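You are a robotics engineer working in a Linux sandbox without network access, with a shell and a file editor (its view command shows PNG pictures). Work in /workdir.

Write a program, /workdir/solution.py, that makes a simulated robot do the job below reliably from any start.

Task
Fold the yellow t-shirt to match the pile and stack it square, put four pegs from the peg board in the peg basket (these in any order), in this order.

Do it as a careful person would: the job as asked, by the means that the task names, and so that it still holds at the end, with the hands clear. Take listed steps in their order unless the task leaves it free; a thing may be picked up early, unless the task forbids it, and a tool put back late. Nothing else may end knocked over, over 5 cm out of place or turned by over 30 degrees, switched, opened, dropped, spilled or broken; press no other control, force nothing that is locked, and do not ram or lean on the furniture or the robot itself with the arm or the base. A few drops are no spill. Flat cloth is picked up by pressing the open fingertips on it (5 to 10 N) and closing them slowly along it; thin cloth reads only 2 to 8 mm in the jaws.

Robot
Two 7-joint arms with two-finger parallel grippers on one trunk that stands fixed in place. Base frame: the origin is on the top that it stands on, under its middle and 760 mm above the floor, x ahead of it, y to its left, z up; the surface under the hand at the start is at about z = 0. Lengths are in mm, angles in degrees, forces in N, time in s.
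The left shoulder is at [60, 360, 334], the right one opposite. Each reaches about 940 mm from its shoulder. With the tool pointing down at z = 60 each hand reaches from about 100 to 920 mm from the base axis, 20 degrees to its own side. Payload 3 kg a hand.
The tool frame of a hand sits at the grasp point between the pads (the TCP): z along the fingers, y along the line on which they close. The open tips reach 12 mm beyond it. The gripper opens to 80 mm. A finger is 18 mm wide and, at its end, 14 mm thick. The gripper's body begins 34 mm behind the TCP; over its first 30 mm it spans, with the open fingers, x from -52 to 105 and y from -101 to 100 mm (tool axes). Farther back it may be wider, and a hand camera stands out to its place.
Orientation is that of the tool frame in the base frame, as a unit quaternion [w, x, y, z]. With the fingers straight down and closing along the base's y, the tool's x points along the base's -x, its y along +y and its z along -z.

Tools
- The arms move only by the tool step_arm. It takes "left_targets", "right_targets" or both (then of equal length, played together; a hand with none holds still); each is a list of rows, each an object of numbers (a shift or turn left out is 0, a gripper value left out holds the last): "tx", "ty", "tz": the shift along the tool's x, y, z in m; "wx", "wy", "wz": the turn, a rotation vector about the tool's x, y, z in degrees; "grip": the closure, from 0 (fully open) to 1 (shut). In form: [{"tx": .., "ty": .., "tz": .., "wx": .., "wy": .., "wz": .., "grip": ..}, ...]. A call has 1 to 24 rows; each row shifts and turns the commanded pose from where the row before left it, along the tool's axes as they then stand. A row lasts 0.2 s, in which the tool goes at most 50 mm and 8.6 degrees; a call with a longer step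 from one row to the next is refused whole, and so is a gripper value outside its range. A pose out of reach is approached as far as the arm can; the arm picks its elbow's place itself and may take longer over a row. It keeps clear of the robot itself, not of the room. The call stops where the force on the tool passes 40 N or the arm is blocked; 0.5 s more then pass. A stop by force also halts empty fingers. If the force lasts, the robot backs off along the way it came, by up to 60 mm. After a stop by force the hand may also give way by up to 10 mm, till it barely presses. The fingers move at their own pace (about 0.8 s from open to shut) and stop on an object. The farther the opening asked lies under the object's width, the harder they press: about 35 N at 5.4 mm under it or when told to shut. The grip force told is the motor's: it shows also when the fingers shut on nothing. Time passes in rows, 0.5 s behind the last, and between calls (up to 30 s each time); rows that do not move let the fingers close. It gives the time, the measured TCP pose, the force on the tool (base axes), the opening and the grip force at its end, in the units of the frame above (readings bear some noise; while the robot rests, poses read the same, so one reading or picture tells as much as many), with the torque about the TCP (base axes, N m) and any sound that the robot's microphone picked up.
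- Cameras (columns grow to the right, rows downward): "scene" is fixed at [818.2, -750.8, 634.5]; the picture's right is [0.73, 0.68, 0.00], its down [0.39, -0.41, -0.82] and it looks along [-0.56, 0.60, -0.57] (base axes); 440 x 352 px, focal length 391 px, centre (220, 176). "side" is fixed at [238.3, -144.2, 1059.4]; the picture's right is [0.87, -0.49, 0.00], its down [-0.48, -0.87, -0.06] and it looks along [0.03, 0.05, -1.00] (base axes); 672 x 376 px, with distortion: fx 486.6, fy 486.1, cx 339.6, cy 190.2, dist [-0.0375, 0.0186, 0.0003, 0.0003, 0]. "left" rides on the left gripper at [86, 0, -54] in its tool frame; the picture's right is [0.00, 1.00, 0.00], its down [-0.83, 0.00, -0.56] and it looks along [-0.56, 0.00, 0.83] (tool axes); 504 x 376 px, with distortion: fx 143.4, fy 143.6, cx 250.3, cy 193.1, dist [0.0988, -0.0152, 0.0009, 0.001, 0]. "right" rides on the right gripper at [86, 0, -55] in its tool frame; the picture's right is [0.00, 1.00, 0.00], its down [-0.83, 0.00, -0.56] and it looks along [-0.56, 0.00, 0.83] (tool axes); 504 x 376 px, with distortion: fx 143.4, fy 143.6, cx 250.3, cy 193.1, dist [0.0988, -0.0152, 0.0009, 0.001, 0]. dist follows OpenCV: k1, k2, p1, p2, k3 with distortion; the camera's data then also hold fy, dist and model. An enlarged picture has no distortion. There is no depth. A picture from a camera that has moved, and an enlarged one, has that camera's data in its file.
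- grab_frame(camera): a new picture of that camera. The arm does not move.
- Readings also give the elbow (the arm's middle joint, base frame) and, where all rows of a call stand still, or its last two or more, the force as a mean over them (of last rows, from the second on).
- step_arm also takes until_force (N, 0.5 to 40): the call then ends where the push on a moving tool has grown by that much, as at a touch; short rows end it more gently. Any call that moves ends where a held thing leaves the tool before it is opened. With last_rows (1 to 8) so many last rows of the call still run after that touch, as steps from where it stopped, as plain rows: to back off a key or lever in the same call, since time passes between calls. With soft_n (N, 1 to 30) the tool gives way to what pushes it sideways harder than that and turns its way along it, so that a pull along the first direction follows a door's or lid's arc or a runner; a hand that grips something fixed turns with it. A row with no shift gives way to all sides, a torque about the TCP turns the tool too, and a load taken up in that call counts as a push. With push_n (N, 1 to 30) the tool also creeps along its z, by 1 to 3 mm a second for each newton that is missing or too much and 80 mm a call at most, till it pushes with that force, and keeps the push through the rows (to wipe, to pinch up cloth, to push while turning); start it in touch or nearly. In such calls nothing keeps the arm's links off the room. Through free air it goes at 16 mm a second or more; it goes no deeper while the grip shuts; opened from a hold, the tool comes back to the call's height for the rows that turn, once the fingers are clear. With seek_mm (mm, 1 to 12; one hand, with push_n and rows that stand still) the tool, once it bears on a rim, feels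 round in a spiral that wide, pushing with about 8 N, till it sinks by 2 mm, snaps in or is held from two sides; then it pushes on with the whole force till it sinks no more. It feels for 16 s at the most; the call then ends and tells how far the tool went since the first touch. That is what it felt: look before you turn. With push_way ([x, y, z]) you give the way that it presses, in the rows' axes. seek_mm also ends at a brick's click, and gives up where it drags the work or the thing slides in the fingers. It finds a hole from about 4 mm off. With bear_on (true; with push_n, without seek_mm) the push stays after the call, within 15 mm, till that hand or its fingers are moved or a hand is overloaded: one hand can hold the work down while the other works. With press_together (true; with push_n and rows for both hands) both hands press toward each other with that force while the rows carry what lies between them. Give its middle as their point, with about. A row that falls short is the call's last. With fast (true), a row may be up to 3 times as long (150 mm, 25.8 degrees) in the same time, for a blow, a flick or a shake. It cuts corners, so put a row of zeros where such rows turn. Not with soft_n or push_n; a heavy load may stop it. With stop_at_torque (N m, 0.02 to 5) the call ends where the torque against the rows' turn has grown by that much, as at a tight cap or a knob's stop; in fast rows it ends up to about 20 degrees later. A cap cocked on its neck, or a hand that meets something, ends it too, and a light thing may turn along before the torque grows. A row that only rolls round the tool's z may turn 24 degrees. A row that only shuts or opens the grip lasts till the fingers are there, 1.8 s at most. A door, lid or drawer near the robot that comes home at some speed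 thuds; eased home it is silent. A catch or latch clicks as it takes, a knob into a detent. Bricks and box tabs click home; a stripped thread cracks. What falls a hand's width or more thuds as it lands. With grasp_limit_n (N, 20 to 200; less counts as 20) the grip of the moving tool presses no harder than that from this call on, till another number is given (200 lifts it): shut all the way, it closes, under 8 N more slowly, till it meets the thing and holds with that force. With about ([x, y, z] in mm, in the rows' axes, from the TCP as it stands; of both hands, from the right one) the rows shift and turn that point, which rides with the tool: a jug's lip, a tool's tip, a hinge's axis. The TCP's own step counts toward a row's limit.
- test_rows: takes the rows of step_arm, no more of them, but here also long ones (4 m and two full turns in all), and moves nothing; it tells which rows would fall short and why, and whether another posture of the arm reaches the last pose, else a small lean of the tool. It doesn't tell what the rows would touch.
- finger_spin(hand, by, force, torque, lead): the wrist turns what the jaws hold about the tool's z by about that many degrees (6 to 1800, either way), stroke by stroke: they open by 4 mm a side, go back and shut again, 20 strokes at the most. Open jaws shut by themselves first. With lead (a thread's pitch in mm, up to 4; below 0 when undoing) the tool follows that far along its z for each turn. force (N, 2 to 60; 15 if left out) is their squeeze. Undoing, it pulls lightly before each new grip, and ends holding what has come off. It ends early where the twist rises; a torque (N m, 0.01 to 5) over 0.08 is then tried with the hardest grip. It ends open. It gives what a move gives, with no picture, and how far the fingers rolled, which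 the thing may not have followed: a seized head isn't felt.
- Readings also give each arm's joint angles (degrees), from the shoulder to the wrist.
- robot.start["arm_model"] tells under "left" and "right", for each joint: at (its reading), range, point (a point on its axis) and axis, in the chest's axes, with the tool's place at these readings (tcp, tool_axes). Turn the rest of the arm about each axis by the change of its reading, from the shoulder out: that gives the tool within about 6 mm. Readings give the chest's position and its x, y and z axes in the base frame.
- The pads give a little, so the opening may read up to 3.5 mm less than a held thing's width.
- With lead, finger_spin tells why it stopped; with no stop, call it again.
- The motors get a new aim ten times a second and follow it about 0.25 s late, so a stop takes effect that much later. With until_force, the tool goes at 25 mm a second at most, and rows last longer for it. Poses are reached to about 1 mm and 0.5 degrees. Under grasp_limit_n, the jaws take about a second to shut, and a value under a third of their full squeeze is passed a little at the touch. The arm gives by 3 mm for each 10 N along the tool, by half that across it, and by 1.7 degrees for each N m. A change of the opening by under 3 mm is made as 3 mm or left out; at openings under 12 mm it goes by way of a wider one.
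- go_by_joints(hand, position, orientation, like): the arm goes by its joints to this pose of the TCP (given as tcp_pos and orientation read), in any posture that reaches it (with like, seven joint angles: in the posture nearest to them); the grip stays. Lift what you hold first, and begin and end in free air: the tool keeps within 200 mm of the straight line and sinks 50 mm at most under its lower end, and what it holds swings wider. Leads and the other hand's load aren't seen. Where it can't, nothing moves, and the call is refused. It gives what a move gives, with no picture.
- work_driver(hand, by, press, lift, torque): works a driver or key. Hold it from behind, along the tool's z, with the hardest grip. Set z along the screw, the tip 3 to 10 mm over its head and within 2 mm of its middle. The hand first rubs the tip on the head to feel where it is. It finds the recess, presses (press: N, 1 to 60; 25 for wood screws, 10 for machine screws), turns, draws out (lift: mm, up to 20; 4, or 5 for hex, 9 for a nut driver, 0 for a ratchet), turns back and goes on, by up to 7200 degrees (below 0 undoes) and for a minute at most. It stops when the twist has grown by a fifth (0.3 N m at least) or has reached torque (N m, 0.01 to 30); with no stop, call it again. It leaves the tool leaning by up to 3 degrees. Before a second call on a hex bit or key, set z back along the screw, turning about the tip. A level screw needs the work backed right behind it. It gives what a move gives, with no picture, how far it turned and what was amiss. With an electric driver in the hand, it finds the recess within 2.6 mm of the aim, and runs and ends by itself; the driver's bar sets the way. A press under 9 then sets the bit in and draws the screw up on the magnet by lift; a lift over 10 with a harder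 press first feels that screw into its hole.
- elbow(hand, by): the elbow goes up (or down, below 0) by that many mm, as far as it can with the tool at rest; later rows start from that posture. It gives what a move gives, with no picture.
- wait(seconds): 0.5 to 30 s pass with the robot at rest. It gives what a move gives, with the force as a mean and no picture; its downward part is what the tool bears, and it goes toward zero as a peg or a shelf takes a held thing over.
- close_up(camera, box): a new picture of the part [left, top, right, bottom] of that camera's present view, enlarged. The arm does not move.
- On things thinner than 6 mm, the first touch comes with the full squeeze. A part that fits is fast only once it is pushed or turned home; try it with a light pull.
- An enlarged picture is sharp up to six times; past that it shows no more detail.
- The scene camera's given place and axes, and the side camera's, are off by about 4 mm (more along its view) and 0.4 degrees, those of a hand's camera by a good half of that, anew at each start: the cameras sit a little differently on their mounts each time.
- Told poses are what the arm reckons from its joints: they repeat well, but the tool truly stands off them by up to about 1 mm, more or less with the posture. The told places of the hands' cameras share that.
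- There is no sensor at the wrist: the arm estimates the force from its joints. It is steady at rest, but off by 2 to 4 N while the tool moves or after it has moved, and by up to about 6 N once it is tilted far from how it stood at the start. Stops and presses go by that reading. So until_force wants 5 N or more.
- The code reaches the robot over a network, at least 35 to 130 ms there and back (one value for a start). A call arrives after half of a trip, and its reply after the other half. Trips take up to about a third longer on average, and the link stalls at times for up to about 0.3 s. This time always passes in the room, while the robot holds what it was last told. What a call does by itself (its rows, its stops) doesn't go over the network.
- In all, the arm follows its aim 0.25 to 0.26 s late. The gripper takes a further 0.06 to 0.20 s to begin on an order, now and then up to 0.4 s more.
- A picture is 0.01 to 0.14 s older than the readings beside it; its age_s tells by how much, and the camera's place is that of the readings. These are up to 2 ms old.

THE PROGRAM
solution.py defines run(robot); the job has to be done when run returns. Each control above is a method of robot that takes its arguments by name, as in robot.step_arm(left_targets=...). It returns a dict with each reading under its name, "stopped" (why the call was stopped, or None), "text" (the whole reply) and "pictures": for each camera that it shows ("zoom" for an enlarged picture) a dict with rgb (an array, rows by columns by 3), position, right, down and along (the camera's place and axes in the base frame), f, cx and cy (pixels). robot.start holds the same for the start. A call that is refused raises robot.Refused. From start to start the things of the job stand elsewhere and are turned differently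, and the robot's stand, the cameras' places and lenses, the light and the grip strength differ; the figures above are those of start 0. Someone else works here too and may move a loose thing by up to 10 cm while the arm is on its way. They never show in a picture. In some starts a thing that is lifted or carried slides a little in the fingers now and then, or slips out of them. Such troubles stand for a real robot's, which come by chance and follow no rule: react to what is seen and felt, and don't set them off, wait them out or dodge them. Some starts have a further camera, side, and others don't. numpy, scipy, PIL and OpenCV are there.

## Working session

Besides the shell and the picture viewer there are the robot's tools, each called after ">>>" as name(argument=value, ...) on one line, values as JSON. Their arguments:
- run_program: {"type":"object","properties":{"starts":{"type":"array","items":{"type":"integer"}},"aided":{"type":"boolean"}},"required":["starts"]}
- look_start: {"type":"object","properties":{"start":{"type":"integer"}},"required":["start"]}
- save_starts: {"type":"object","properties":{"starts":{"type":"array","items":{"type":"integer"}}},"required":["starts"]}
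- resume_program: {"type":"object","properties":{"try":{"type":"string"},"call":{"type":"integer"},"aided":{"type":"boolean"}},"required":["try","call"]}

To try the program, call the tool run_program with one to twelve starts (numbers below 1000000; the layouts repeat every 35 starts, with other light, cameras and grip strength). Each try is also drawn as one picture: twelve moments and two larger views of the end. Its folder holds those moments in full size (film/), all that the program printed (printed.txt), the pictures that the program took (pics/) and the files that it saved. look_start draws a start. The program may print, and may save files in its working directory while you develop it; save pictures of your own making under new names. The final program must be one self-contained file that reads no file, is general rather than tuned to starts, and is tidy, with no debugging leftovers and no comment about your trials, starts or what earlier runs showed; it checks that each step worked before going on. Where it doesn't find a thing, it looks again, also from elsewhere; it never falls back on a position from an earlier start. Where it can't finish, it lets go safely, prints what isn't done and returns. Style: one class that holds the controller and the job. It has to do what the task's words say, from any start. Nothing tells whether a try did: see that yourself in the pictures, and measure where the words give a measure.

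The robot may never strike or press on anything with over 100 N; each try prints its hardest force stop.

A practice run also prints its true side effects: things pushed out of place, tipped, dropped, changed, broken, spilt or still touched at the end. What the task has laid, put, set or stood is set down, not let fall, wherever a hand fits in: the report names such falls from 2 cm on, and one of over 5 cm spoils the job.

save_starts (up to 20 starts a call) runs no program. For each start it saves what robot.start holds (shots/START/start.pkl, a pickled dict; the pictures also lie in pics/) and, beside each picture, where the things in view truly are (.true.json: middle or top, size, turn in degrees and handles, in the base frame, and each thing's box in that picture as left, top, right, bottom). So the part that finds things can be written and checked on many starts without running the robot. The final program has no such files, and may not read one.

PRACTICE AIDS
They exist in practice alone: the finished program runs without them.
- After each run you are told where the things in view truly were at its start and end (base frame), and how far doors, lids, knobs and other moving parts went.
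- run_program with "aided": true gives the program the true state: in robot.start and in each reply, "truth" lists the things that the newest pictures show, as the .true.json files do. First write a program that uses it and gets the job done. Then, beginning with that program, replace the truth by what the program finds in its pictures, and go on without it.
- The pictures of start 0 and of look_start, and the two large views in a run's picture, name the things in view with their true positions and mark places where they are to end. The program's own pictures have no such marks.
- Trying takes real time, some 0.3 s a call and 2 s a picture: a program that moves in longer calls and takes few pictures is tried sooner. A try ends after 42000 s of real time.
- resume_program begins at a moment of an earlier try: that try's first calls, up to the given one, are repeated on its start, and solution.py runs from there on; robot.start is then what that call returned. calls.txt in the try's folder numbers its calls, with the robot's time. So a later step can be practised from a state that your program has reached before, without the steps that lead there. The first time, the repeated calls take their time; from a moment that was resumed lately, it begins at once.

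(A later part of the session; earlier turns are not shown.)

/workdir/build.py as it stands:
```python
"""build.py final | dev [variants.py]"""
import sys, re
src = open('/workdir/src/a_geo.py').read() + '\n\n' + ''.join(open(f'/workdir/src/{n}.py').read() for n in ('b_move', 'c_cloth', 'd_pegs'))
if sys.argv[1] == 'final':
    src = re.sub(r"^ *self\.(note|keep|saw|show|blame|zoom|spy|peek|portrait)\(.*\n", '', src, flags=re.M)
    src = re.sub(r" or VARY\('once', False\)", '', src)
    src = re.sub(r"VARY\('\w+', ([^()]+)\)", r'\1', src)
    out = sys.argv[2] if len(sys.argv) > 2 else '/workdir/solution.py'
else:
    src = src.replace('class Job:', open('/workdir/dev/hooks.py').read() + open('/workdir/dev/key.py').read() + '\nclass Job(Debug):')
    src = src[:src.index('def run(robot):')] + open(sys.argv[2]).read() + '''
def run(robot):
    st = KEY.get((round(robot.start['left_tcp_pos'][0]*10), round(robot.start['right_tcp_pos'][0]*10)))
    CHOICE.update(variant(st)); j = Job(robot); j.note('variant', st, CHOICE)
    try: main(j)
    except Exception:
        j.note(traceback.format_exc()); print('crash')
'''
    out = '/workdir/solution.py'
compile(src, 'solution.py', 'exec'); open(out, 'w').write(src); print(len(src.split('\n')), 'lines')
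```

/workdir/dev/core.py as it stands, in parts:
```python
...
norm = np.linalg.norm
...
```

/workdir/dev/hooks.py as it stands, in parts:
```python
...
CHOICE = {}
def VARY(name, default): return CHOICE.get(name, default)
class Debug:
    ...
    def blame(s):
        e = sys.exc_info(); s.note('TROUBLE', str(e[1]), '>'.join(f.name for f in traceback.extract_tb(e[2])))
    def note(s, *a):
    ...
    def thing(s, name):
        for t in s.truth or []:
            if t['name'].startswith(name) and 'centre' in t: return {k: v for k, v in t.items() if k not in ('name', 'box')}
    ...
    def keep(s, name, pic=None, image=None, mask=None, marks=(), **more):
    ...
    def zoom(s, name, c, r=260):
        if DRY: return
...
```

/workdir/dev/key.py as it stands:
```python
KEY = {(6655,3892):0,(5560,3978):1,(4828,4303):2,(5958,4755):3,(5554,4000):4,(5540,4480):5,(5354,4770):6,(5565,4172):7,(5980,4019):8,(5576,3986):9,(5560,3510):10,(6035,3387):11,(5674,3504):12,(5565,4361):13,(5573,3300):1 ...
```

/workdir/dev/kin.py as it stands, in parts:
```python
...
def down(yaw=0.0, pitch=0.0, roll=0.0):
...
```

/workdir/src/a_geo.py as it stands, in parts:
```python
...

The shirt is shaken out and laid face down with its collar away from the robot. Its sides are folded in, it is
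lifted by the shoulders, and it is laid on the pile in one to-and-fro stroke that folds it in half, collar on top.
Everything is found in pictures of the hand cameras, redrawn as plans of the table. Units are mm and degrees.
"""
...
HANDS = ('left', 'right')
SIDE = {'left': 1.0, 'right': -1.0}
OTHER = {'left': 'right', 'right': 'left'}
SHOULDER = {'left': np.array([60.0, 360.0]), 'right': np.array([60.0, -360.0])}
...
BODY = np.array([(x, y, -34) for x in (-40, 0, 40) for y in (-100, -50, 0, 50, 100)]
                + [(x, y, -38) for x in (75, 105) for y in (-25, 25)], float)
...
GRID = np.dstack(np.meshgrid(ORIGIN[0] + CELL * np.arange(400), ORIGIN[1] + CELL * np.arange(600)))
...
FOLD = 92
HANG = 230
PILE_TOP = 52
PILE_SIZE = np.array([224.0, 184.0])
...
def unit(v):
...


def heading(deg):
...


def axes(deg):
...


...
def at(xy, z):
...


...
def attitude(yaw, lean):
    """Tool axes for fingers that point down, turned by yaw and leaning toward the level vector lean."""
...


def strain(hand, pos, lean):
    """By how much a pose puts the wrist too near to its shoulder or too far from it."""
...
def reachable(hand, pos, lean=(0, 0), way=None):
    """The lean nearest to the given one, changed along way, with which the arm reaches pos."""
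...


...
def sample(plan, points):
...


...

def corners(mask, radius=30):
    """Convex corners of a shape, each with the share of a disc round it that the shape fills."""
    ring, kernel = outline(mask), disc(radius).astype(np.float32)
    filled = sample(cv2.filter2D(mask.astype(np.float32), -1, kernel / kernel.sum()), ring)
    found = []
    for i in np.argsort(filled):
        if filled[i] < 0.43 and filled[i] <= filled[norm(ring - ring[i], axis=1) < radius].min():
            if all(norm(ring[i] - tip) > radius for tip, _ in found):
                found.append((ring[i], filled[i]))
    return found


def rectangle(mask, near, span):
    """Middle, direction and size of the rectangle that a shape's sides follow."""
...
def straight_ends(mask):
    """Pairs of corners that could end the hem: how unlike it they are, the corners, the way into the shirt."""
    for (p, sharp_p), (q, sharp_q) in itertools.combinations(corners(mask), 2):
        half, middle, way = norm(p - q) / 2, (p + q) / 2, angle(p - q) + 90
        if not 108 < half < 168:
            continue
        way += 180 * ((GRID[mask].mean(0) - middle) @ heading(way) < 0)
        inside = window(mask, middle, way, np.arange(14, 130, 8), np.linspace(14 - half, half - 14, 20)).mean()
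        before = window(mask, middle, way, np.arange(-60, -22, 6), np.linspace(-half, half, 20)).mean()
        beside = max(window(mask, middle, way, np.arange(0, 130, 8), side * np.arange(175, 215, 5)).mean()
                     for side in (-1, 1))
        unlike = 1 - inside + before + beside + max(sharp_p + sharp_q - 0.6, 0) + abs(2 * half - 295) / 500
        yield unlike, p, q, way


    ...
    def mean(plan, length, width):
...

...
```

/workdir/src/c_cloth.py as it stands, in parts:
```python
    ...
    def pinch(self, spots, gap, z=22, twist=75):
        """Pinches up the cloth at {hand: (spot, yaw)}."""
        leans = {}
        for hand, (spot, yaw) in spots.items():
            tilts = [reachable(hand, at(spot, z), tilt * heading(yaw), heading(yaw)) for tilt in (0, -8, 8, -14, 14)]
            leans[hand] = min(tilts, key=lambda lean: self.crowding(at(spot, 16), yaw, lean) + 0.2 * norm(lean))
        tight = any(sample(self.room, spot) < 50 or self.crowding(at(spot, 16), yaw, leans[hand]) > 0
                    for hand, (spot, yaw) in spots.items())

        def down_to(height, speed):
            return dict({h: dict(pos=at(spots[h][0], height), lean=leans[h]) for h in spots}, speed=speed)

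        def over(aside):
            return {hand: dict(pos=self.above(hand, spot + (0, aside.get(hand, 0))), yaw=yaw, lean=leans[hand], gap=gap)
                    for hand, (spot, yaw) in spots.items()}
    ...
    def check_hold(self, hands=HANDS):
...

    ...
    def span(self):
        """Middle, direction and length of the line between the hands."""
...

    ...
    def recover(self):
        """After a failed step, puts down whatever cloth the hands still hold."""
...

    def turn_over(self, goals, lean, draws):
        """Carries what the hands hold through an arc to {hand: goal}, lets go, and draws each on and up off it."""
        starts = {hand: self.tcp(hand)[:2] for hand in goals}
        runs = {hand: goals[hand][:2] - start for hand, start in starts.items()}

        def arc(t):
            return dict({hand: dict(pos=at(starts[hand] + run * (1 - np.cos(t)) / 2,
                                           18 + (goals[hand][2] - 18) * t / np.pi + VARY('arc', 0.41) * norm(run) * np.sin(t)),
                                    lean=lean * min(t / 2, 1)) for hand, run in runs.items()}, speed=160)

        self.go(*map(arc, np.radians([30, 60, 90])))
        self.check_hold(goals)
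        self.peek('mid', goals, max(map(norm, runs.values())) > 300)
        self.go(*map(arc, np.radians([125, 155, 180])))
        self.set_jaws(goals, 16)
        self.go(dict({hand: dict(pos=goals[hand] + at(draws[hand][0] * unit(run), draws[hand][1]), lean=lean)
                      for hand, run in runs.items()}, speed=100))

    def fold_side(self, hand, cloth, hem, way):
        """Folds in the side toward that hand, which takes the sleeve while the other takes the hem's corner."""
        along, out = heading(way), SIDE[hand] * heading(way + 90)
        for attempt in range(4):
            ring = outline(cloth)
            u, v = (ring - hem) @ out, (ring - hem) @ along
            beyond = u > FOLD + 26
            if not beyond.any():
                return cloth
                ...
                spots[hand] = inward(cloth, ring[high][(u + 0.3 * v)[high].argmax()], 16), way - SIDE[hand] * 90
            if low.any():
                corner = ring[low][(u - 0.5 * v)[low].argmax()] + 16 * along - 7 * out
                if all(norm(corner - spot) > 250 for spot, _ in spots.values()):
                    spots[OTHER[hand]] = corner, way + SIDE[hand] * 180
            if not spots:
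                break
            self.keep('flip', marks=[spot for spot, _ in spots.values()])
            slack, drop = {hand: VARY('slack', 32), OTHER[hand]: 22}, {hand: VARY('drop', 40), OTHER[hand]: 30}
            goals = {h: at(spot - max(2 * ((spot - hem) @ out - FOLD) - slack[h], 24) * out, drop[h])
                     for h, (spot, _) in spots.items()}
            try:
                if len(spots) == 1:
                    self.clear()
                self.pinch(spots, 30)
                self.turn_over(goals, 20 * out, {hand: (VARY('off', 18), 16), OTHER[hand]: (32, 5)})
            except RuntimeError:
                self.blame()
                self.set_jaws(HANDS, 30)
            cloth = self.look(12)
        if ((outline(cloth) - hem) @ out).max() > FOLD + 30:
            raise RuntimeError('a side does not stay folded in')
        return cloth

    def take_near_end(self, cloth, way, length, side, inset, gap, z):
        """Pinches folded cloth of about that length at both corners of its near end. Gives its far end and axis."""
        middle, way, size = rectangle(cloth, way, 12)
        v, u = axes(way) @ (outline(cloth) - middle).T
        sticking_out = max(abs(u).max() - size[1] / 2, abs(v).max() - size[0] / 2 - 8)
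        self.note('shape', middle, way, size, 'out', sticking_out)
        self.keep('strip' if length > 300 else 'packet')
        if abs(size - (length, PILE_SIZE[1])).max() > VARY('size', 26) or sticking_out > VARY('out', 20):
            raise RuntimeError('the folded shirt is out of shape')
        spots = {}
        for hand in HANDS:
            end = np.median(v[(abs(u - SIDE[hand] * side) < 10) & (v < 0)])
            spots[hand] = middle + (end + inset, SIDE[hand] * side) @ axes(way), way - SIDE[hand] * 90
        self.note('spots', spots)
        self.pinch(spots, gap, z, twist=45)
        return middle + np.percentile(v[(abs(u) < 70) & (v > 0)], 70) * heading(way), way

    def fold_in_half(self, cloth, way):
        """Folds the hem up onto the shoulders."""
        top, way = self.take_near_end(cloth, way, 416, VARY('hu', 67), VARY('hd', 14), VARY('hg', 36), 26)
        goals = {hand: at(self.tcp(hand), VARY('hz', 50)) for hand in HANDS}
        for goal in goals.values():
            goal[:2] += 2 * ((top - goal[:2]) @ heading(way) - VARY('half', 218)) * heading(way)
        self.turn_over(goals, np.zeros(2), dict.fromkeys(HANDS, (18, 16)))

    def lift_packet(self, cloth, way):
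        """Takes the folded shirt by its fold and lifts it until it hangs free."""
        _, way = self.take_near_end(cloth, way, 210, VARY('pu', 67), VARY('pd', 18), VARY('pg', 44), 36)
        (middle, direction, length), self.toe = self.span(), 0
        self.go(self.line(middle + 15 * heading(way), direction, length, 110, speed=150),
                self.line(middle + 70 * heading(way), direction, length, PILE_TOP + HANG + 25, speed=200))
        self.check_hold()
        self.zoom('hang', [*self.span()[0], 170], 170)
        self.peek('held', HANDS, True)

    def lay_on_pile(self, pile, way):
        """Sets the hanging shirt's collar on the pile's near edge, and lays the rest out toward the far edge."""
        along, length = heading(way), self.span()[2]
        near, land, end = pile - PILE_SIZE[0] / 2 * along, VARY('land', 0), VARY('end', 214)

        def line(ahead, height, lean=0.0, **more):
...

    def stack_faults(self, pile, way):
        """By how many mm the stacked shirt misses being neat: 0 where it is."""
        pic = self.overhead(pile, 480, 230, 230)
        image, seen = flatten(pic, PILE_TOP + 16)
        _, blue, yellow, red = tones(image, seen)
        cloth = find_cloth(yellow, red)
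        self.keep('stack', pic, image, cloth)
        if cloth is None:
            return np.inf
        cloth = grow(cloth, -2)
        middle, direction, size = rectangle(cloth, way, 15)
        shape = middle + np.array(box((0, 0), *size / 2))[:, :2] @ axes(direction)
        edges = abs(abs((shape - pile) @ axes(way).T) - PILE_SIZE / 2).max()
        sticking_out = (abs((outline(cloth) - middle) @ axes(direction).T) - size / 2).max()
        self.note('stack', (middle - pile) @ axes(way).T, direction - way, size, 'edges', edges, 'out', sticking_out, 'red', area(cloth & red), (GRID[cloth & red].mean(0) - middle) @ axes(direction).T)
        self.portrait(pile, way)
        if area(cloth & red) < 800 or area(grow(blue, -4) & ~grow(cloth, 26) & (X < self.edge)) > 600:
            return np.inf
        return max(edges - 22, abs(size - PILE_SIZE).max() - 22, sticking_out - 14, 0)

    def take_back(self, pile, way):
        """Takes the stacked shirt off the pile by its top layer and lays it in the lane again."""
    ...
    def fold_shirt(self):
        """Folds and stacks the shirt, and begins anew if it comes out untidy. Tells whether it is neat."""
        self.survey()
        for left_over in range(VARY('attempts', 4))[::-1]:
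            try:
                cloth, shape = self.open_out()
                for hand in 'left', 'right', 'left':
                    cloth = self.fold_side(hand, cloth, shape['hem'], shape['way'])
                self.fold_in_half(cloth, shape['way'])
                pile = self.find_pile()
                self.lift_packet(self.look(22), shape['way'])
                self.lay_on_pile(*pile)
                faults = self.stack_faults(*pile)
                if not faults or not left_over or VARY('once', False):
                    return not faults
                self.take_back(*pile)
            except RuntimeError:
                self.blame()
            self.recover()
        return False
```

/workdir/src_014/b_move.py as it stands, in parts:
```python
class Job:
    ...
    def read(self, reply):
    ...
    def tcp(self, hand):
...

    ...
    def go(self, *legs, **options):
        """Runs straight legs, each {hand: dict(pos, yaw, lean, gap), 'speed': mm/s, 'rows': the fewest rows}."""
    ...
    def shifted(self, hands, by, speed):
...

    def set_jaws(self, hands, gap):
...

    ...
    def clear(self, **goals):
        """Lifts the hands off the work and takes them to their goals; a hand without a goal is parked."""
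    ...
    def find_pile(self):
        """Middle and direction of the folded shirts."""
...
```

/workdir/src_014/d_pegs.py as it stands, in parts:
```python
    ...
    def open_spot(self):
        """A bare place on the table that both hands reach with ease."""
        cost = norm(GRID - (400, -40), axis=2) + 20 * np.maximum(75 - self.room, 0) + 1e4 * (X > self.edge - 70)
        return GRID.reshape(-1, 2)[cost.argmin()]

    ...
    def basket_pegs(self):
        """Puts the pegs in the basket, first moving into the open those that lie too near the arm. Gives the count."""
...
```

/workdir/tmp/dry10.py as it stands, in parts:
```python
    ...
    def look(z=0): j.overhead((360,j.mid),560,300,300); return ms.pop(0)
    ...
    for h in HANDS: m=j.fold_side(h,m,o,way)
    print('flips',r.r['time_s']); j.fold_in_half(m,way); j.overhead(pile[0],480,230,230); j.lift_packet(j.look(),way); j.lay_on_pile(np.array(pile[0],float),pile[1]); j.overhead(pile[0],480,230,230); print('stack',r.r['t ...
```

```bash
cd /workdir; for s in 1 15 24 28 30 32 2; do echo == $s; python3 - $s <<'E'
import sys,re
s=sys.argv[1]
J=[l.strip() for l in open(f'runs/015_start{s}/joints.txt')]; steps=[l for l in open(f'runs/015_start{s}/log.txt') if l.startswith('[')]
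idx=[i for i,l in enumerate(steps) if re.search(r'(lift_packet|lay_on_pile) \d\d? ',l) and ' 1 L' not in l]
for i in [idx[0]-1]+idx+[idx[-1]+1]: print(re.sub(r'\(.*?\) F \S+ \S+ \S+| g\d+ j\S+',' ',steps[i][12:]).strip().ljust(70), re.sub(r'\.\d|,','',J[i][5:]))
E
done
```

```text
== 1
pinch {'push_n': 7} 5 L 427 16 21   w7.8  R 401 -114 26   w5.5          [29 29 10 134 -18 16 -46] [53 22 -12 148 25 10 -60]
lift_packet 10 L 497 -0 303   w7.8  R 469 -130 306   w5.2               [19 5 20 116 -2 58 -60] [60 -13 -29 135 -8 56 -43]
lay_on_pile 16 L 257 334 298   w7.5  R 292 204 297   w5.0               [29 -63 -24 167 -13 86 -52] [73 18 -10 98 15 74 -46]
lay_on_pile 14 L 474 392 84   w7.8  R 508 265 84   w5.0                 [96 -34 -110 147 -63 36 -35] [62 59 -13 63 14 58 -57]
lay_on_pile 5 L 414 376 283   w21.8  R 449 246 282   w22.0              [54 -51 -53 153 -42 69 -43] [68 34 -15 77 10 69 -53]
clear 8 L 374 290 480   w39.8  R 398 -400 339   w40.0                   [63 -46 -26 131 -30 102 -48] [33 -46 -35 151 -25 71 -63]
== 15
pinch {'push_n': 7} 5 L 452 47 23   w6.6  R 451 -85 23   w6.3           [7 32 25 132 -38 22 -22] [32 26 2 139 -2 14 -54]
lift_packet 9 L 521 50 305   w6.6  R 520 -83 304   w5.8                 [-36 9 73 118 -10 58 -48] [28 0 3 122 -0 57 -58]
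lay_on_pile 16 L 328 435 296   w6.1  R 288 308 296   w5.7               [-136 78 129 161 -49 90 -77] [59 30 14 81 -8 68 2]
lay_on_pile 14 L 542 367 84   w6.3  R 504 241 84   w5.8                 [-79 60 74 133 -76 59 -59] [46 53 10 73 -9 53 -14]
lay_on_pile 5 L 482 386 282   w22.3  R 443 259 281   w21.8              [-104 59 111 141 -55 78 -68] [49 36 12 74 -8 70 -10]
clear 8 L 405 325 480   w40.4  R 398 -400 339   w39.8                   [-109 49 144 128 -37 104 -48] [14 -40 -19 152 -13 66 -74]
== 24
pinch {'push_n': 7} 5 L 352 53 28   w5.7  R 360 -79 23   w5.5           [21 22 18 147 -33 12 -13] [61 22 -11 150 29 8 -74]
lift_packet 9 L 422 58 305   w5.7  R 430 -74 304   w5.2                 [3 -13 34 135 9 56 -54] [71 -13 -32 135 -8 56 -48]
lay_on_pile 16 L 228 341 296   w5.6  R 295 226 296   w4.8               [30 -55 -38 162 -4 97 -45] [68 43 -12 60 27 112 -61]
lay_on_pile 14 L 423 454 87   w5.5  R 489 337 87   w4.3                 [85 -19 -110 156 -48 23 -39] [70 64 -19 60 23 45 -70]
lay_on_pile 5 L 366 422 282   w22.5  R 434 308 282   w22.4              [34 -55 -44 161 -38 69 -39] [74 45 -22 60 16 74 -66]
clear 9 L 348 335 480   w40.5  R 399 -400 338   w40.5                   [49 -51 -20 136 -28 101 -56] [36 -48 -38 151 -28 72 -61]
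== 28
pinch {'push_n': 7} 5 L 443 19 22   w8.1  R 418 -124 22   w8.8          [7 34 28 130 -41 23 -31] [19 23 9 147 -21 9 -29]
lift_packet 9 L 512 4 304   w7.9  R 489 -138 304   w8.5                 [-9 9 49 114 -8 59 -55] [6 -9 20 133 3 56 -55]
lay_on_pile 16 L 286 383 295   w7.9  R 254 241 297   w8.4               [-132 81 135 166 -42 96 -64] [35 20 40 101 -9 62 0]
lay_on_pile 14 L 507 333 84   w7.9  R 475 195 84   w8.8                 [-79 57 75 140 -77 56 -49] [32 46 24 91 -23 47 -11]
lay_on_pile 5 L 445 349 282   w22.1  R 412 208 280   w21.8              [-106 60 116 147 -53 78 -58] [31 26 31 93 -16 63 -8]
clear 8 L 373 276 479   w40.0  R 402 -399 340   w39.8                   [-105 49 148 130 -33 105 -41] [-1 -37 -4 152 -3 65 -83]
== 30
pinch {'push_n': 7} 5 L 446 -3 24   w6.8  R 429 -134 24   w6.9          [46 30 -2 129 4 20 -58] [17 23 9 146 -20 11 -35]
lift_packet 9 L 514 -13 305   w6.8  R 499 -145 304   w6.8               [-15 15 58 111 -15 61 -47] [5 -8 20 132 3 56 -59]
lay_on_pile 16 L 290 270 295   w6.6  R 354 155 294   w6.6               [-108 79 135 166 -43 89 1] [25 12 37 111 -8 59 -52]
lay_on_pile 14 L 489 380 85   w6.6  R 553 266 87   w6.6                 [-90 66 79 143 -83 65 -12] [37 63 23 60 -25 54 -57]
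lay_on_pile 5 L 430 349 282   w21.6  R 496 233 281   w21.6              [-105 67 116 149 -56 83 -14] [34 40 29 71 -19 72 -56]
clear 8 L 413 264 480   w39.6  R 402 -399 342   w39.6                   [-87 52 136 123 -41 110 -34] [-14 -37 7 152 4 65 -90]
== 32
pinch 2 L 446 108 24   w6.0  R 446 -23 22   w3.1                        [23 25 7 142 -13 12 -48] [45 29 -3 132 6 17 -51]
lift_packet 9 L 517 106 304   w5.7  R 518 -26 305   w2.9                [-69 12 101 125 -14 58 -50] [42 5 -6 116 0 59 -54]
lay_on_pile 16 L 277 474 295   w5.5  R 251 344 296   w2.9               [-145 77 131 161 -44 99 -80] [67 36 6 71 6 73 -7]
lay_on_pile 14 L 499 432 84   w5.5  R 473 302 84   w3.1                 [-92 57 76 140 -78 57 -60] [57 60 0 60 -0 58 -20]
lay_on_pile 5 L 436 444 282   w22.6  R 412 314 281   w22.1              [-120 62 115 147 -54 79 -71] [61 44 2 60 -1 75 -15]
clear 9 L 366 376 480   w40.6  R 399 -400 341   w40.0                   [-122 55 150 134 -36 105 -55] [26 -43 -29 151 -21 69 -67]
== 2
pinch {'push_n': 7} 5 L 412 51 24   w3.0  R 409 -81 25   w6.6           [35 25 4 140 -7 13 -43] [39 23 -0 145 0 11 -51]
lift_packet 9 L 482 50 306   w3.0  R 479 -83 304   w6.2                 [-60 15 100 125 -18 59 -41] [35 -5 -1 129 0 56 -55]
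lay_on_pile 15 L 272 374 296   w2.9  R 269 240 295   w6.2               [-135 82 138 168 -38 95 -53] [55 18 15 100 -0 63 -19]
lay_on_pile 14 L 496 371 84   w3.0  R 496 237 85   w6.2                 [-84 52 74 142 -74 52 -43] [49 52 6 76 -6 52 -32]
lay_on_pile 5 L 433 371 281   w22.0  R 433 238 281   w22.4              [-114 58 118 149 -51 75 -51] [51 30 8 82 -4 66 -28]
clear 8 L 374 295 480   w40.0  R 397 -399 337   w40.3                   [-109 50 149 131 -33 105 -44] [16 -40 -20 153 -14 66 -74]
```

```bash
cd /workdir; for s in 1 15 24 28 30 32 2; do echo == $s; grep -E "keep .*(hang|over|down)|lean |pile \[|lay_on_pile 1[456]" runs/015_start$s/log.txt | sed 's/{.*//' | cut -c1-200; done
```

```text
== 1
    pile [396.6, 302.1] 15.0 [201.1, 170.4] 
    keep 09_pile [[586.0, -164.0, 10.0], [606.0, -66.0, 2.0], [530.0, -31.0, 9.0], [490.0, -75.0, 17.0]] [587.0, -57.0, 2.0] 0.26 45.0
    keep 11_hang [[475.0, -167.0, 104.0], [517.0, -22.0, 106.0], [497.0, -17.0, 177.0], [499.0, -74.0, 187.0]] [493.0, -41.0, 111.0] 0.09 316.0
    lean 15 0.0 low 32.0
[3116|152.5] lay_on_pile 16 L 257 334 298 (-1 -0 -2) F 2 -1 -1 w7.5 g25 j-63/-24 R 292 204 297 (-1 0 -1) F 2 2 -0 w5.0 g33 j18/-10
    keep 13_over [[315.0, 179.0, 92.0], [278.0, 324.0, 99.0], [258.0, 316.0, 170.0], [291.0, 268.0, 175.0]] [264.0, 297.0, 104.0] 0.1 312.0
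[3240|156.5] lay_on_pile 14 L 474 392 84 (1 0 0) F -0 -2 2 w7.8 g24 j-34/-110 R 508 265 84 (1 -1 -0) F -0 1 3 w5.0 g33 j59/-13
    keep 14_down [[367.0, 175.0, 62.0], [330.0, 338.0, 58.0], [375.0, 351.0, 81.0], [406.0, 299.0, 68.0]] [333.0, 320.0, 54.0] 0.25 97.0
== 15
    pile [428.7, 333.4] -17.0 [203.2, 168.8] 
    keep 09_pile [[642.0, -65.0, 26.0], [643.0, 26.0, 4.0], [561.0, 51.0, 10.0], [494.0, -49.0, 19.0]] [610.0, -36.0, 2.0] 0.25 45.0
    keep 11_hang [[535.0, -113.0, 89.0], [531.0, 54.0, 106.0], [512.0, 55.0, 139.0], [538.0, -53.0, 196.0]] [488.0, -32.0, 87.0] 0.09 307.0
    lean 0 0.0 low 32.0
[3016|150.6] lay_on_pile 16 L 328 435 296 (-2 -1 0) F 0 -1 1 w6.1 g13 j78/129 R 288 308 296 (-1 -1 -0) F 2 0 -1 w5.7 g16 j30/14
    keep 13_over [[300.0, 269.0, 82.0], [347.0, 440.0, 95.0], [328.0, 441.0, 125.0], [316.0, 327.0, 184.0]] [280.0, 360.0, 77.0] 0.1 298.0
[3135|154.1] lay_on_pile 14 L 542 367 84 (1 1 0) F 0 -1 3 w6.3 g14 j60/74 R 504 241 84 (-0 0 -0) F 0 -1 0 w5.8 g16 j53/10
    keep 14_down [[341.0, 253.0, 29.0], [395.0, 422.0, 61.0], [399.0, 416.0, 64.0], [432.0, 299.0, 59.0]] [327.0, 345.0, 53.0] 0.29 88.0
== 24
    pile [370.6, 346.7] 30.0 [201.5, 168.9] 
    keep 12_pile [[555.0, -26.0, 19.0], [518.0, 59.0, 28.0], [486.0, 5.0, 9.0], [425.0, -97.0, 29.0]] [551.0, -13.0, 3.0] 0.25 51.0
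    keep 14_hang [[446.0, -67.0, 102.0], [463.0, 65.0, 131.0], [423.0, 9.0, 158.0], [442.0, -98.0, 219.0]] [416.0, -10.0, 86.0] 0.1 309.0
    lean 40 14.0 low 34.4
[3727|199.4] lay_on_pile 16 L 228 341 296 (-1 -1 0) F 1 -1 -1 w5.6 g30 j-55/-38 R 295 226 296 (-1 -0 -0) F -0 0 -0 w4.8 g30 j43/-12
    keep 16_over [[282.0, 227.0, 90.0], [225.0, 344.0, 101.0], [235.0, 288.0, 150.0], [294.0, 193.0, 211.0]] [237.0, 260.0, 85.0] 0.09 302.0
[3834|202.9] lay_on_pile 14 L 423 454 87 (0 -1 -0) F -2 -2 2 w5.5 g30 j-19/-110 R 489 337 87 (0 2 -1) F -1 -0 0 w4.3 g30 j64/-19
    keep 17_down [[360.0, 247.0, 69.0], [295.0, 398.0, 66.0], [326.0, 351.0, 74.0], [441.0, 278.0, 69.0]] [289.0, 304.0, 53.0] 0.28 94.0
== 28
    pile [395.2, 285.2] -12.5 [202.5, 169.0] 
    keep 10_pile [[618.0, -158.0, 8.0], [624.0, -71.0, 7.0], [515.0, -65.0, 15.0], [514.0, -66.0, 32.0]] [594.0, -85.0, 2.0] 0.27 45.0
    keep 12_hang [[518.0, -148.0, 108.0], [514.0, -38.0, 99.0], [499.0, -72.0, 192.0], [523.0, -72.0, 195.0]] [492.0, -95.0, 115.0] 0.09 319.0
    lean 5 0.0 low 32.0
[3223|173.4] lay_on_pile 16 L 286 383 295 (0 0 1) F -1 2 0 w7.9 g18 j81/135 R 254 241 297 (2 2 -1) F -2 1 0 w8.4 g29 j20/40
    keep 14_over [[273.0, 236.0, 99.0], [277.0, 347.0, 88.0], [263.0, 308.0, 183.0], [286.0, 305.0, 186.0]] [250.0, 284.0, 108.0] 0.08 312.0
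[3337|176.9] lay_on_pile 14 L 507 333 84 (0 1 -0) F -2 0 0 w7.9 g18 j57/75 R 475 195 84 (1 -2 -0) F -4 1 4 w8.8 g29 j46/24
    keep 15_down [[338.0, 217.0, 53.0], [339.0, 336.0, 79.0], [401.0, 280.0, 67.0], [410.0, 279.0, 57.0]] [334.0, 266.0, 65.0] 0.21 100.0
== 30
    pile [433.9, 274.5] 29.0 [202.0, 173.4] 
    keep 09_pile [[652.0, -144.0, -2.0], [649.0, -46.0, 2.0], [542.0, -10.0, 14.0], [467.0, -95.0, 14.0]] [587.0, -72.0, 6.0] 0.26 42.0
    keep 11_hang [[507.0, -140.0, 83.0], [520.0, -16.0, 91.0], [524.0, 2.0, 198.0], [505.0, -109.0, 242.0]] [500.0, -73.0, 123.0] 0.08 314.0
    lean 0 6.0 low 32.0
[2972|142.9] lay_on_pile 16 L 290 270 295 (1 1 1) F -0 2 -0 w6.6 g42 j79/135 R 354 155 294 (1 -0 2) F -2 0 0 w6.6 g42 j12/37
    keep 13_over [[366.0, 165.0, 71.0], [296.0, 271.0, 79.0], [285.0, 288.0, 188.0], [338.0, 186.0, 230.0]] [311.0, 214.0, 111.0] 0.08 304.0
[3118|146.3] lay_on_pile 14 L 489 380 85 (-1 0 -1) F -2 0 2 w6.6 g42 j66/79 R 553 266 87 (-0 -1 -3) F -2 -0 1 w6.6 g42 j63/23
    keep 14_down [[394.0, 180.0, 74.0], [334.0, 296.0, 74.0], [414.0, 365.0, 81.0], [501.0, 279.0, 64.0]] [387.0, 251.0, 58.0] 0.24 96.0
== 32
    pile [389.1, 385.2] -11.0 [204.0, 169.8] 
    keep 09_pile [[631.0, -20.0, 21.0], [607.0, 50.0, 4.0], [568.0, 90.0, 12.0], [537.0, 38.0, 19.0]] [625.0, 52.0, 6.0] 0.25 48.0
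    keep 11_hang [[542.0, -54.0, 107.0], [537.0, 123.0, 112.0], [523.0, 97.0, 114.0], [533.0, -14.0, 114.0]] [497.0, 65.0, 60.0] 0.11 304.0
    lean 10 2.0 low 32.0
[2875|146.5] lay_on_pile 16 L 277 474 295 (0 0 1) F 0 -1 1 w5.5 g16 j77/131 R 251 344 296 (1 0 0) F -0 0 2 w2.9 g25 j36/6
    keep 13_over [[276.0, 305.0, 100.0], [298.0, 489.0, 103.0], [285.0, 461.0, 104.0], [275.0, 340.0, 99.0]] [263.0, 437.0, 52.0] 0.11 296.0
[2982|149.9] lay_on_pile 14 L 499 432 84 (0 -1 -0) F -0 -1 1 w5.5 g16 j57/76 R 473 302 84 (0 -0 0) F -0 2 3 w3.1 g25 j60/0
    keep 14_down [[334.0, 285.0, 28.0], [362.0, 478.0, 59.0], [338.0, 449.0, 55.0], [317.0, 332.0, 62.0]] [272.0, 431.0, 43.0] 0.33 93.0
== 2
    pile [397.7, 305.6] -0.5 [199.9, 166.6] 
    keep 10_pile [[635.0, -59.0, 15.0], [608.0, 34.0, 17.0], [521.0, -35.0, 5.0], [498.0, -29.0, 25.0]] [581.0, -46.0, 2.0] 0.28 42.0
    keep 12_hang [[490.0, -90.0, 72.0], [493.0, 82.0, 91.0], [466.0, -32.0, 154.0], [494.0, -39.0, 183.0]] [459.0, -54.0, 102.0] 0.1 308.0
    lean 5 0.0 low 32.0
[3538|196.1] lay_on_pile 15 L 272 374 296 (-1 -0 -0) F 2 1 0 w2.9 g26 j82/138 R 269 240 295 (1 0 1) F -1 0 -0 w6.2 g26 j18/15
    keep 14_over [[286.0, 235.0, 62.0], [300.0, 410.0, 80.0], [261.0, 300.0, 137.0], [287.0, 284.0, 172.0]] [255.0, 268.0, 91.0] 0.11 299.0
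[3618|199.5] lay_on_pile 14 L 496 371 84 (1 1 0) F 1 2 2 w3.0 g26 j52/74 R 496 237 85 (-0 1 -1) F -1 0 2 w6.2 g26 j52/6
    keep 15_down [[297.0, 211.0, 60.0], [342.0, 405.0, 30.0], [355.0, 297.0, 71.0], [395.0, 279.0, 56.0]] [319.0, 260.0, 62.0] 0.3 89.0
```

```bash
cd /workdir; cp -r src src_015; python3 - <<'E'
import re
def sub(path, old, new):
    s=open(path).read(); assert s.count(old)==1,(path,old,s.count(old)); open(path,'w').write(s.replace(old,new))
A,C,D='src/a_geo.py','src/c_cloth.py','src/d_pegs.py'
sub(A,'''The shirt is shaken out and laid face down with its collar away from the robot. Its sides are folded in, it is
lifted by the shoulders, and it is laid on the pile in one to-and-fro stroke that folds it in half, collar on top.
''','''The shirt is shaken out and laid face down with its collar away from the robot. Its sides are folded in and its hem
is folded up. The packet is lifted by that fold and laid on the pile, which turns it over, so the collar is on top.
''')
sub(A,'HANG = 230\n','PACKET = 240\n')
sub(A,'def corners(mask, radius=30):','def corners(mask, bluntest=0.43, radius=30):')
sub(A,'filled[i] < 0.43 and','filled[i] < bluntest and')
sub(A,'itertools.combinations(corners(mask), 2)','itertools.combinations(corners(mask, 0.46), 2)')
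s=open(C).read()
a=s.index('    def turn_over('); b=s.index('    def fold_side(')
s=s[:a]+'''    def turn_over(self, goals, leans, draws):
        """Carries what the hands hold through an arc to {hand: goal}, lets go, and draws each on and up off it."""
        starts = {hand: self.tcp(hand)[:2] for hand in goals}
        runs = {hand: goals[hand][:2] - start for hand, start in starts.items()}

        def place(hand, t):
            height = 18 + (goals[hand][2] - 18) * t / np.pi + 0.41 * norm(runs[hand]) * np.sin(t)
            return at(starts[hand] + runs[hand] * (1 - np.cos(t)) / 2, height)

        arc = [dict({hand: dict(pos=place(hand, t), lean=lean) for hand in goals}, speed=160)
               for t, lean in zip(np.radians([30, 60, 90, 125, 155, 180]), leans)]
        self.go(*arc[:3])
        self.check_hold(goals)
        self.go(*arc[3:])
        self.set_jaws(goals, 16)
        self.go(dict({hand: dict(pos=goals[hand] + at(draws[hand][0] * unit(run), draws[hand][1]), lean=leans[-1])
                      for hand, run in runs.items()}, speed=100))

'''+s[b:]
a=s.index("            slack, drop = {hand: VARY"); b=s.index("            try:\n                if len(spots) == 1:")
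s=s[:a]+'''            goals = {}
            for taker, (spot, _) in spots.items():
                flap = (spot - hem) @ out - FOLD
                slack, drop = (min(VARY('slack', 56), 0.6 * flap), 40) if taker == hand else (VARY('hs', 4), 30)
                goals[taker] = at(spot - max(2 * flap - slack, 24) * out, drop)
'''+s[b:]
s=s.replace("self.turn_over(goals, 20 * out, {hand: (VARY('off', 18), 16), OTHER[hand]: (32, 5)})","self.turn_over(goals, np.outer([5, 10, 16, 20, 20, 20], out), {hand: (18, 16), OTHER[hand]: (32, 5)})")
a=s.index('    def take_near_end('); b=s.index('    def stack_faults(')
s=s[:a]+'''    def take_near_end(self, cloth, way, length, side, inset, gap, z):
        """Pinches folded cloth of about that length by the corners of its near end. Gives far end, axis, length."""
        middle, way, size = rectangle(cloth, way, 12)
        v, u = axes(way) @ (GRID[cloth] - middle).T
        sticking_out = max(abs(u).max() - size[1] / 2, abs(v).max() - size[0] / 2 - 8)
        self.note('shape', middle, way, size, 'out', sticking_out)
        self.keep('strip' if length > 300 else 'packet')
        if abs(size - (length, PILE_SIZE[1])).max() > VARY('size', 26) or sticking_out > VARY('out', 20):
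            raise RuntimeError('the folded shirt is out of shape')
        sides = np.percentile(u[v < 50 - size[0] / 2], [3, 97]).mean() + np.array([side, -side])
        ends = [v[abs(u - side) < 5].min(initial=20 - size[0] / 2) for side in sides]
        spots = {hand: (middle + (end + inset, side) @ axes(way), way - SIDE[hand] * 90)
                 for hand, end, side in zip(HANDS, ends, sides)}
        far = v[abs(u) < 70].max() - 3
        self.note('spots', spots, 'sides', sides, 'ends', ends, 'far', far, 'length', far - np.mean(ends))
        self.pinch(spots, gap, z, twist=45)
        return middle + far * heading(way), way, far - np.mean(ends)

    def fold_hem_up(self, cloth, way):
        """Folds the hem up onto the back, leaving the shirt a little longer than those on the pile."""
        top, way, _ = self.take_near_end(cloth, way, 416, 66, VARY('hd', 18), VARY('hg', 42), 26)
        ahead, aside = axes(way) @ (top - self.span()[0])
        run = (2 * (ahead - PACKET - VARY('half', 18)), aside) @ axes(way)
        goals = {hand: at(self.tcp(hand)[:2] + run, VARY('hz', 50)) for hand in HANDS}
        self.turn_over(goals, np.outer([18, 30, 30, 26, 18, 12], -heading(way)), dict.fromkeys(HANDS, (18, 16)))

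    def lift_packet(self, cloth, way):
        """Takes the folded shirt by its fold and lifts it until it hangs free. Gives how far it hangs down."""
        _, way, length = self.take_near_end(cloth, way, PACKET, VARY('pu', 72), VARY('pd', 20), VARY('pg', 56), 36)
        (middle, direction, width), self.toe = self.span(), 0
        self.go(self.line(middle + 15 * heading(way), direction, width, 110, speed=150),
                self.line(middle + 80 * heading(way), direction, width, PILE_TOP + length + 25, speed=200))
        self.check_hold()
        self.zoom('hang', [*self.span()[0], 170], 190)
        return length - 4

    def lay_on_pile(self, pile, way, hang):
        """Sets the hanging shirt's collar on the pile's near edge, and lays the rest out toward the far edge."""
        along, width = heading(way), self.span()[2]
        near, land, end = pile - (hang - 7) / 2 * along, VARY('land', 6), hang - VARY('end', 34)

        def line(ahead, height, lean=0.0, **more):
            return self.line(near + ahead * along, way + 90, width, PILE_TOP + height, -lean * along, **more)

        def cramped(lean):
            for hand, pose in line(land - 12, hang + 12, lean).items():
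                body = pose['pos'] + BODY @ attitude(pose['yaw'], pose['lean']).T
                if strain(hand, pose['pos'], pose['lean']) or norm(body[:, :2] - SHOULDER[hand], axis=1).min() < 100:
                    return True
            return False

        lean = next((lean for lean in range(0, 45, 5) if not cramped(lean)), 45)
        far_lean = max(norm(reachable(hand, pose['pos'])) for hand, pose in line(end, 30).items())
        low = VARY('low', 32) + 1.2 * max(far_lean - 12, 0)
        self.note('lean', lean, far_lean, 'low', low, 'hang', hang)
        self.go(line(90, hang + 29, lean / 2, speed=220), line(land - 12, hang + 20, lean, speed=120),
                line(land - 12, hang + 12, lean, rows=2))
        self.check_hold()
        self.zoom('over', [*pile, 150], 190)
        self.go(line(land + hang / 2, hang / 2 + 5, lean / 3, speed=130), line(end - 12, low + 12, speed=130),
                line(end, low, speed=80))
        self.set_jaws(HANDS, VARY('loose', 22))
        self.go(self.shifted(HANDS, at(VARY('draw', 6) * along, 45), 120), line(150, 230, speed=300))

'''+s[b:]
s=s.replace('''                self.fold_in_half(cloth, shape['way'])
                pile = self.find_pile()
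                self.lift_packet(self.look(22), shape['way'])
                self.lay_on_pile(*pile)
''','''                self.fold_hem_up(cloth, shape['way'])
                self.pile = pile = self.find_pile()
                self.lay_on_pile(*pile, self.lift_packet(self.look(22), shape['way']))
''')
open(C,'w').write(s)
sub(D,"20 * np.maximum(75 - self.room, 0) + 1e4 * (X > self.edge - 70)","20 * np.maximum(75 - self.room, 0)\n        cost[(X < 340) | (X > self.edge - 70)] = np.inf")
E
cat > dev/v16.py <<'E'
def variant(st):
    P={'a':{},'b':dict(pd=16,pg=44),'c':dict(pd=24,pg=64)}
    L={'a':{},'b':dict(land=16),'c':dict(loose=34,draw=14),'d':dict(low=42)}
    k={1:'aa',3:'bb',15:'cc',18:'ad',24:'ba',25:'cb',28:'ac',30:'bd',32:'ca',34:'ab',9:'aa',26:'ac'}.get(st,'aa')
    return dict(**P[k[0]],**L[k[1]],once=True,attempts=1,looks=7,size=50,out=45,back=st in (1,15,24,30,32,34))
def main(j):
    try:
        j.fold_shirt(); j.note('END')
        if CHOICE['back'] and hasattr(j,'pile'):
            j.take_back(*j.pile); j.recover(); j.look(); j.keep('back'); j.note('TRUE2', j.thing('folded blue'))
    except RuntimeError: j.blame()
    if not CHOICE['back'] and time.time()-j.t0<3600: print('pegs',j.basket_pegs())
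    j.clear()
E
python3 build.py dev dev/v16.py; sed -i 's/(V>210)/(V>180)/; s/j.fold_in_half(m,way)/j.fold_hem_up(m,way)/; s/j.lift_packet(j.look(),way); j.lay_on_pile(np.array(pile\[0\],float),pile\[1\])/j.lay_on_pile(np.array(pile[0],float),pile[1],j.lift_packet(j.look(),way))/' tmp/dry10.py; sed -i "s/print('stack',r.r\['time_s'\])/print('stack',r.r['time_s']); j.take_back(np.array(pile[0],float),pile[1]); print('back',r.r['time_s'])/" tmp/dry10.py; python3 tmp/dry10.py 2>&1 | cut -c1-220 | tail -70
```

```text
1274 lines
== 9 572.0 (np.float64(-168.0), np.float64(244.0))
spread 26.650000000000002
turn 43.3 [array([249.91071418, -61.99991406]), array([530.08920785, -61.99993958])]
lay 63.0 [array([174.99990344, 190.9999951 ]), array([ 174.99962407, -101.00008485])]
lay2 83.30000000000001 [array([175.00005124, 191.00006965]), array([ 175.00012795, -101.00044019])]
flips 122.39999999999995
CLOSE fold_hem_up>take_near_end>pinch 7 arms L3 R3 [array([182., 110.,  52.]), array([182., -22.,  52.])]
CLOSE fold_hem_up>take_near_end>pinch 24 arms L3 R3 [array([182., 110.,  26.]), array([182., -22.,  26.])]
CLOSE lay_on_pile -24 arms L0 R4 [array([227., 491., 298.]), array([185., 353., 298.])]
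CLOSE lay_on_pile -17 arms L0 R4 [array([245., 485., 280.]), array([202., 348., 280.])]
CLOSE lay_on_pile 21 arms L2 R3 [array([376., 445., 282.]), array([334., 307., 282.])]
stack 163.09999999999997
back 178.29999999999993
== 1 624.0 (np.float64(-300.0), np.float64(184.0))
spread 24.6
turn 41.25 [array([530.0891807 ,  42.00006075]), array([249.91054114,  42.00010911])]
lay 61.15 [array([227.26095794, 125.20017053]), array([ 196.73903704, -165.20010883])]
lay2 81.45000000000002 [array([227.26134182, 125.20045284]), array([ 196.73878988, -165.20024671])]
JOINTS fold_side>look>overhead>clear>repose>go_by_joints right [ 400. -400.  340.] [ -7. -38.  -0. 153.  -0.  65. -87.] 0
flips 120.54999999999997
CLOSE lay_on_pile -7 arms L0 R4 [array([240., 475., 298.]), array([218., 333., 298.])]
CLOSE lay_on_pile 5 arms L0 R4 [array([259., 472., 280.]), array([236., 330., 280.])]
stack 162.24999999999994
back 177.8499999999999
== 26 624.0 (np.float64(-190.0), np.float64(250.0))
spread 26.450000000000006
turn 43.1 [array([249.91083551, -68.9999483 ]), array([530.08917239, -69.00001423])]
lay 63.0 [array([232.31932493, 189.5791746 ]), array([191.68065343, -99.57919294])]
lay2 81.05000000000001 [array([232.31955097, 189.57916285]), array([191.68077346, -99.57962765])]
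JOINTS fold_side>look>overhead>clear>repose>go_by_joints left [340.  21. 560.] [ 53. -11.   2.  96.  -9. 107. -37.] 0
flips 119.74999999999999
CLOSE lay_on_pile 9 arms L2 R3 [array([315., 513., 298.]), array([257., 382., 298.])]
CLOSE lay_on_pile 11 arms L2 R3 [array([332., 506., 280.]), array([273., 374., 280.])]
CLOSE lay_on_pile>set_jaws 19 arms L2 R3 [array([503., 430.,  84.]), array([445., 298.,  84.])]
CLOSE lay_on_pile 13 arms L2 R3 [array([458., 450., 282.]), array([399., 318., 282.])]
stack 160.65000000000003
back 176.05
== 4 570.0 (np.float64(-240.0), np.float64(252.0))
spread 25.400000000000002
turn 42.25 [array([249.9109725 , -92.99991417]), array([530.08909163, -92.99990736])]
lay 62.15 [array([174.99997432, 140.99983659]), array([ 174.99999697, -151.00002757])]
lay2 82.65 [array([175.00000527, 141.00023949]), array([ 174.99979469, -151.00021885])]
JOINTS fold_side>look>overhead>clear>repose>go_by_joints right [ 400. -400.  340.] [ -7. -38.  -0. 153.  -0.  65. -87.] 0
flips 121.54999999999995
stack 161.84999999999994
back 177.0499999999999
== 19 624.0 (np.float64(-280.0), np.float64(146.0))
spread 25.2
turn 41.849999999999994 [array([530.08923466,  34.99991823]), array([249.91063326,  34.99989157])]
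lay 61.54999999999999 [array([237.35256784, 143.78175308]), array([ 186.64734975, -143.78187511])]
lay2 79.60000000000001 [array([237.35252263, 143.78188243]), array([ 186.6473901 , -143.78175983])]
flips 118.69999999999996
stack 160.19999999999996
back 175.99999999999991
```

```bash
cd /workdir; python3 - <<'E'
def sub(path, old, new):
    s=open(path).read(); assert s.count(old)==1,(path,old,s.count(old)); open(path,'w').write(s.replace(old,new))
C='src/c_cloth.py'
sub(C,"norm(body[:, :2] - SHOULDER[hand], axis=1).min() < 100:","norm(body[:, :2] - SHOULDER['left'], axis=1).min() < 100:")
sub(C,'''        tight = any(sample(self.room, spot) < 50''','''        if len(spots) == 2 and norm(spots['left'][0] - spots['right'][0]) < 155:
            shared = sum(reachable(hand, at(spot, z + 26), way=heading(yaw)) for hand, (spot, yaw) in spots.items())
            leans = dict.fromkeys(spots, shared)
        tight = any(sample(self.room, spot) < 50''')
E
python3 build.py dev dev/v16.py;  python3 tmp/dry10.py 2>&1 | cut -c1-220 | grep -E "==|CLOSE|REACH|Error|rror|back"
```

```text
1277 lines
== 9 572.0 (np.float64(-168.0), np.float64(244.0))
CLOSE lay_on_pile 24 arms L2 R3 [array([412., 434.,  96.]), array([370., 296.,  96.])]
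CLOSE lay_on_pile 21 arms L2 R3 [array([376., 445., 282.]), array([334., 307., 282.])]
back 178.29999999999993
== 1 624.0 (np.float64(-300.0), np.float64(184.0))
back 177.8499999999999
== 26 624.0 (np.float64(-190.0), np.float64(250.0))
CLOSE lay_on_pile 9 arms L2 R3 [array([315., 513., 298.]), array([257., 382., 298.])]
CLOSE lay_on_pile 11 arms L2 R3 [array([332., 506., 280.]), array([273., 374., 280.])]
CLOSE lay_on_pile>set_jaws 19 arms L2 R3 [array([503., 430.,  84.]), array([445., 298.,  84.])]
CLOSE lay_on_pile 13 arms L2 R3 [array([458., 450., 282.]), array([399., 318., 282.])]
back 176.05
== 4 570.0 (np.float64(-240.0), np.float64(252.0))
back 177.0499999999999
== 19 624.0 (np.float64(-280.0), np.float64(146.0))
back 175.99999999999991
```

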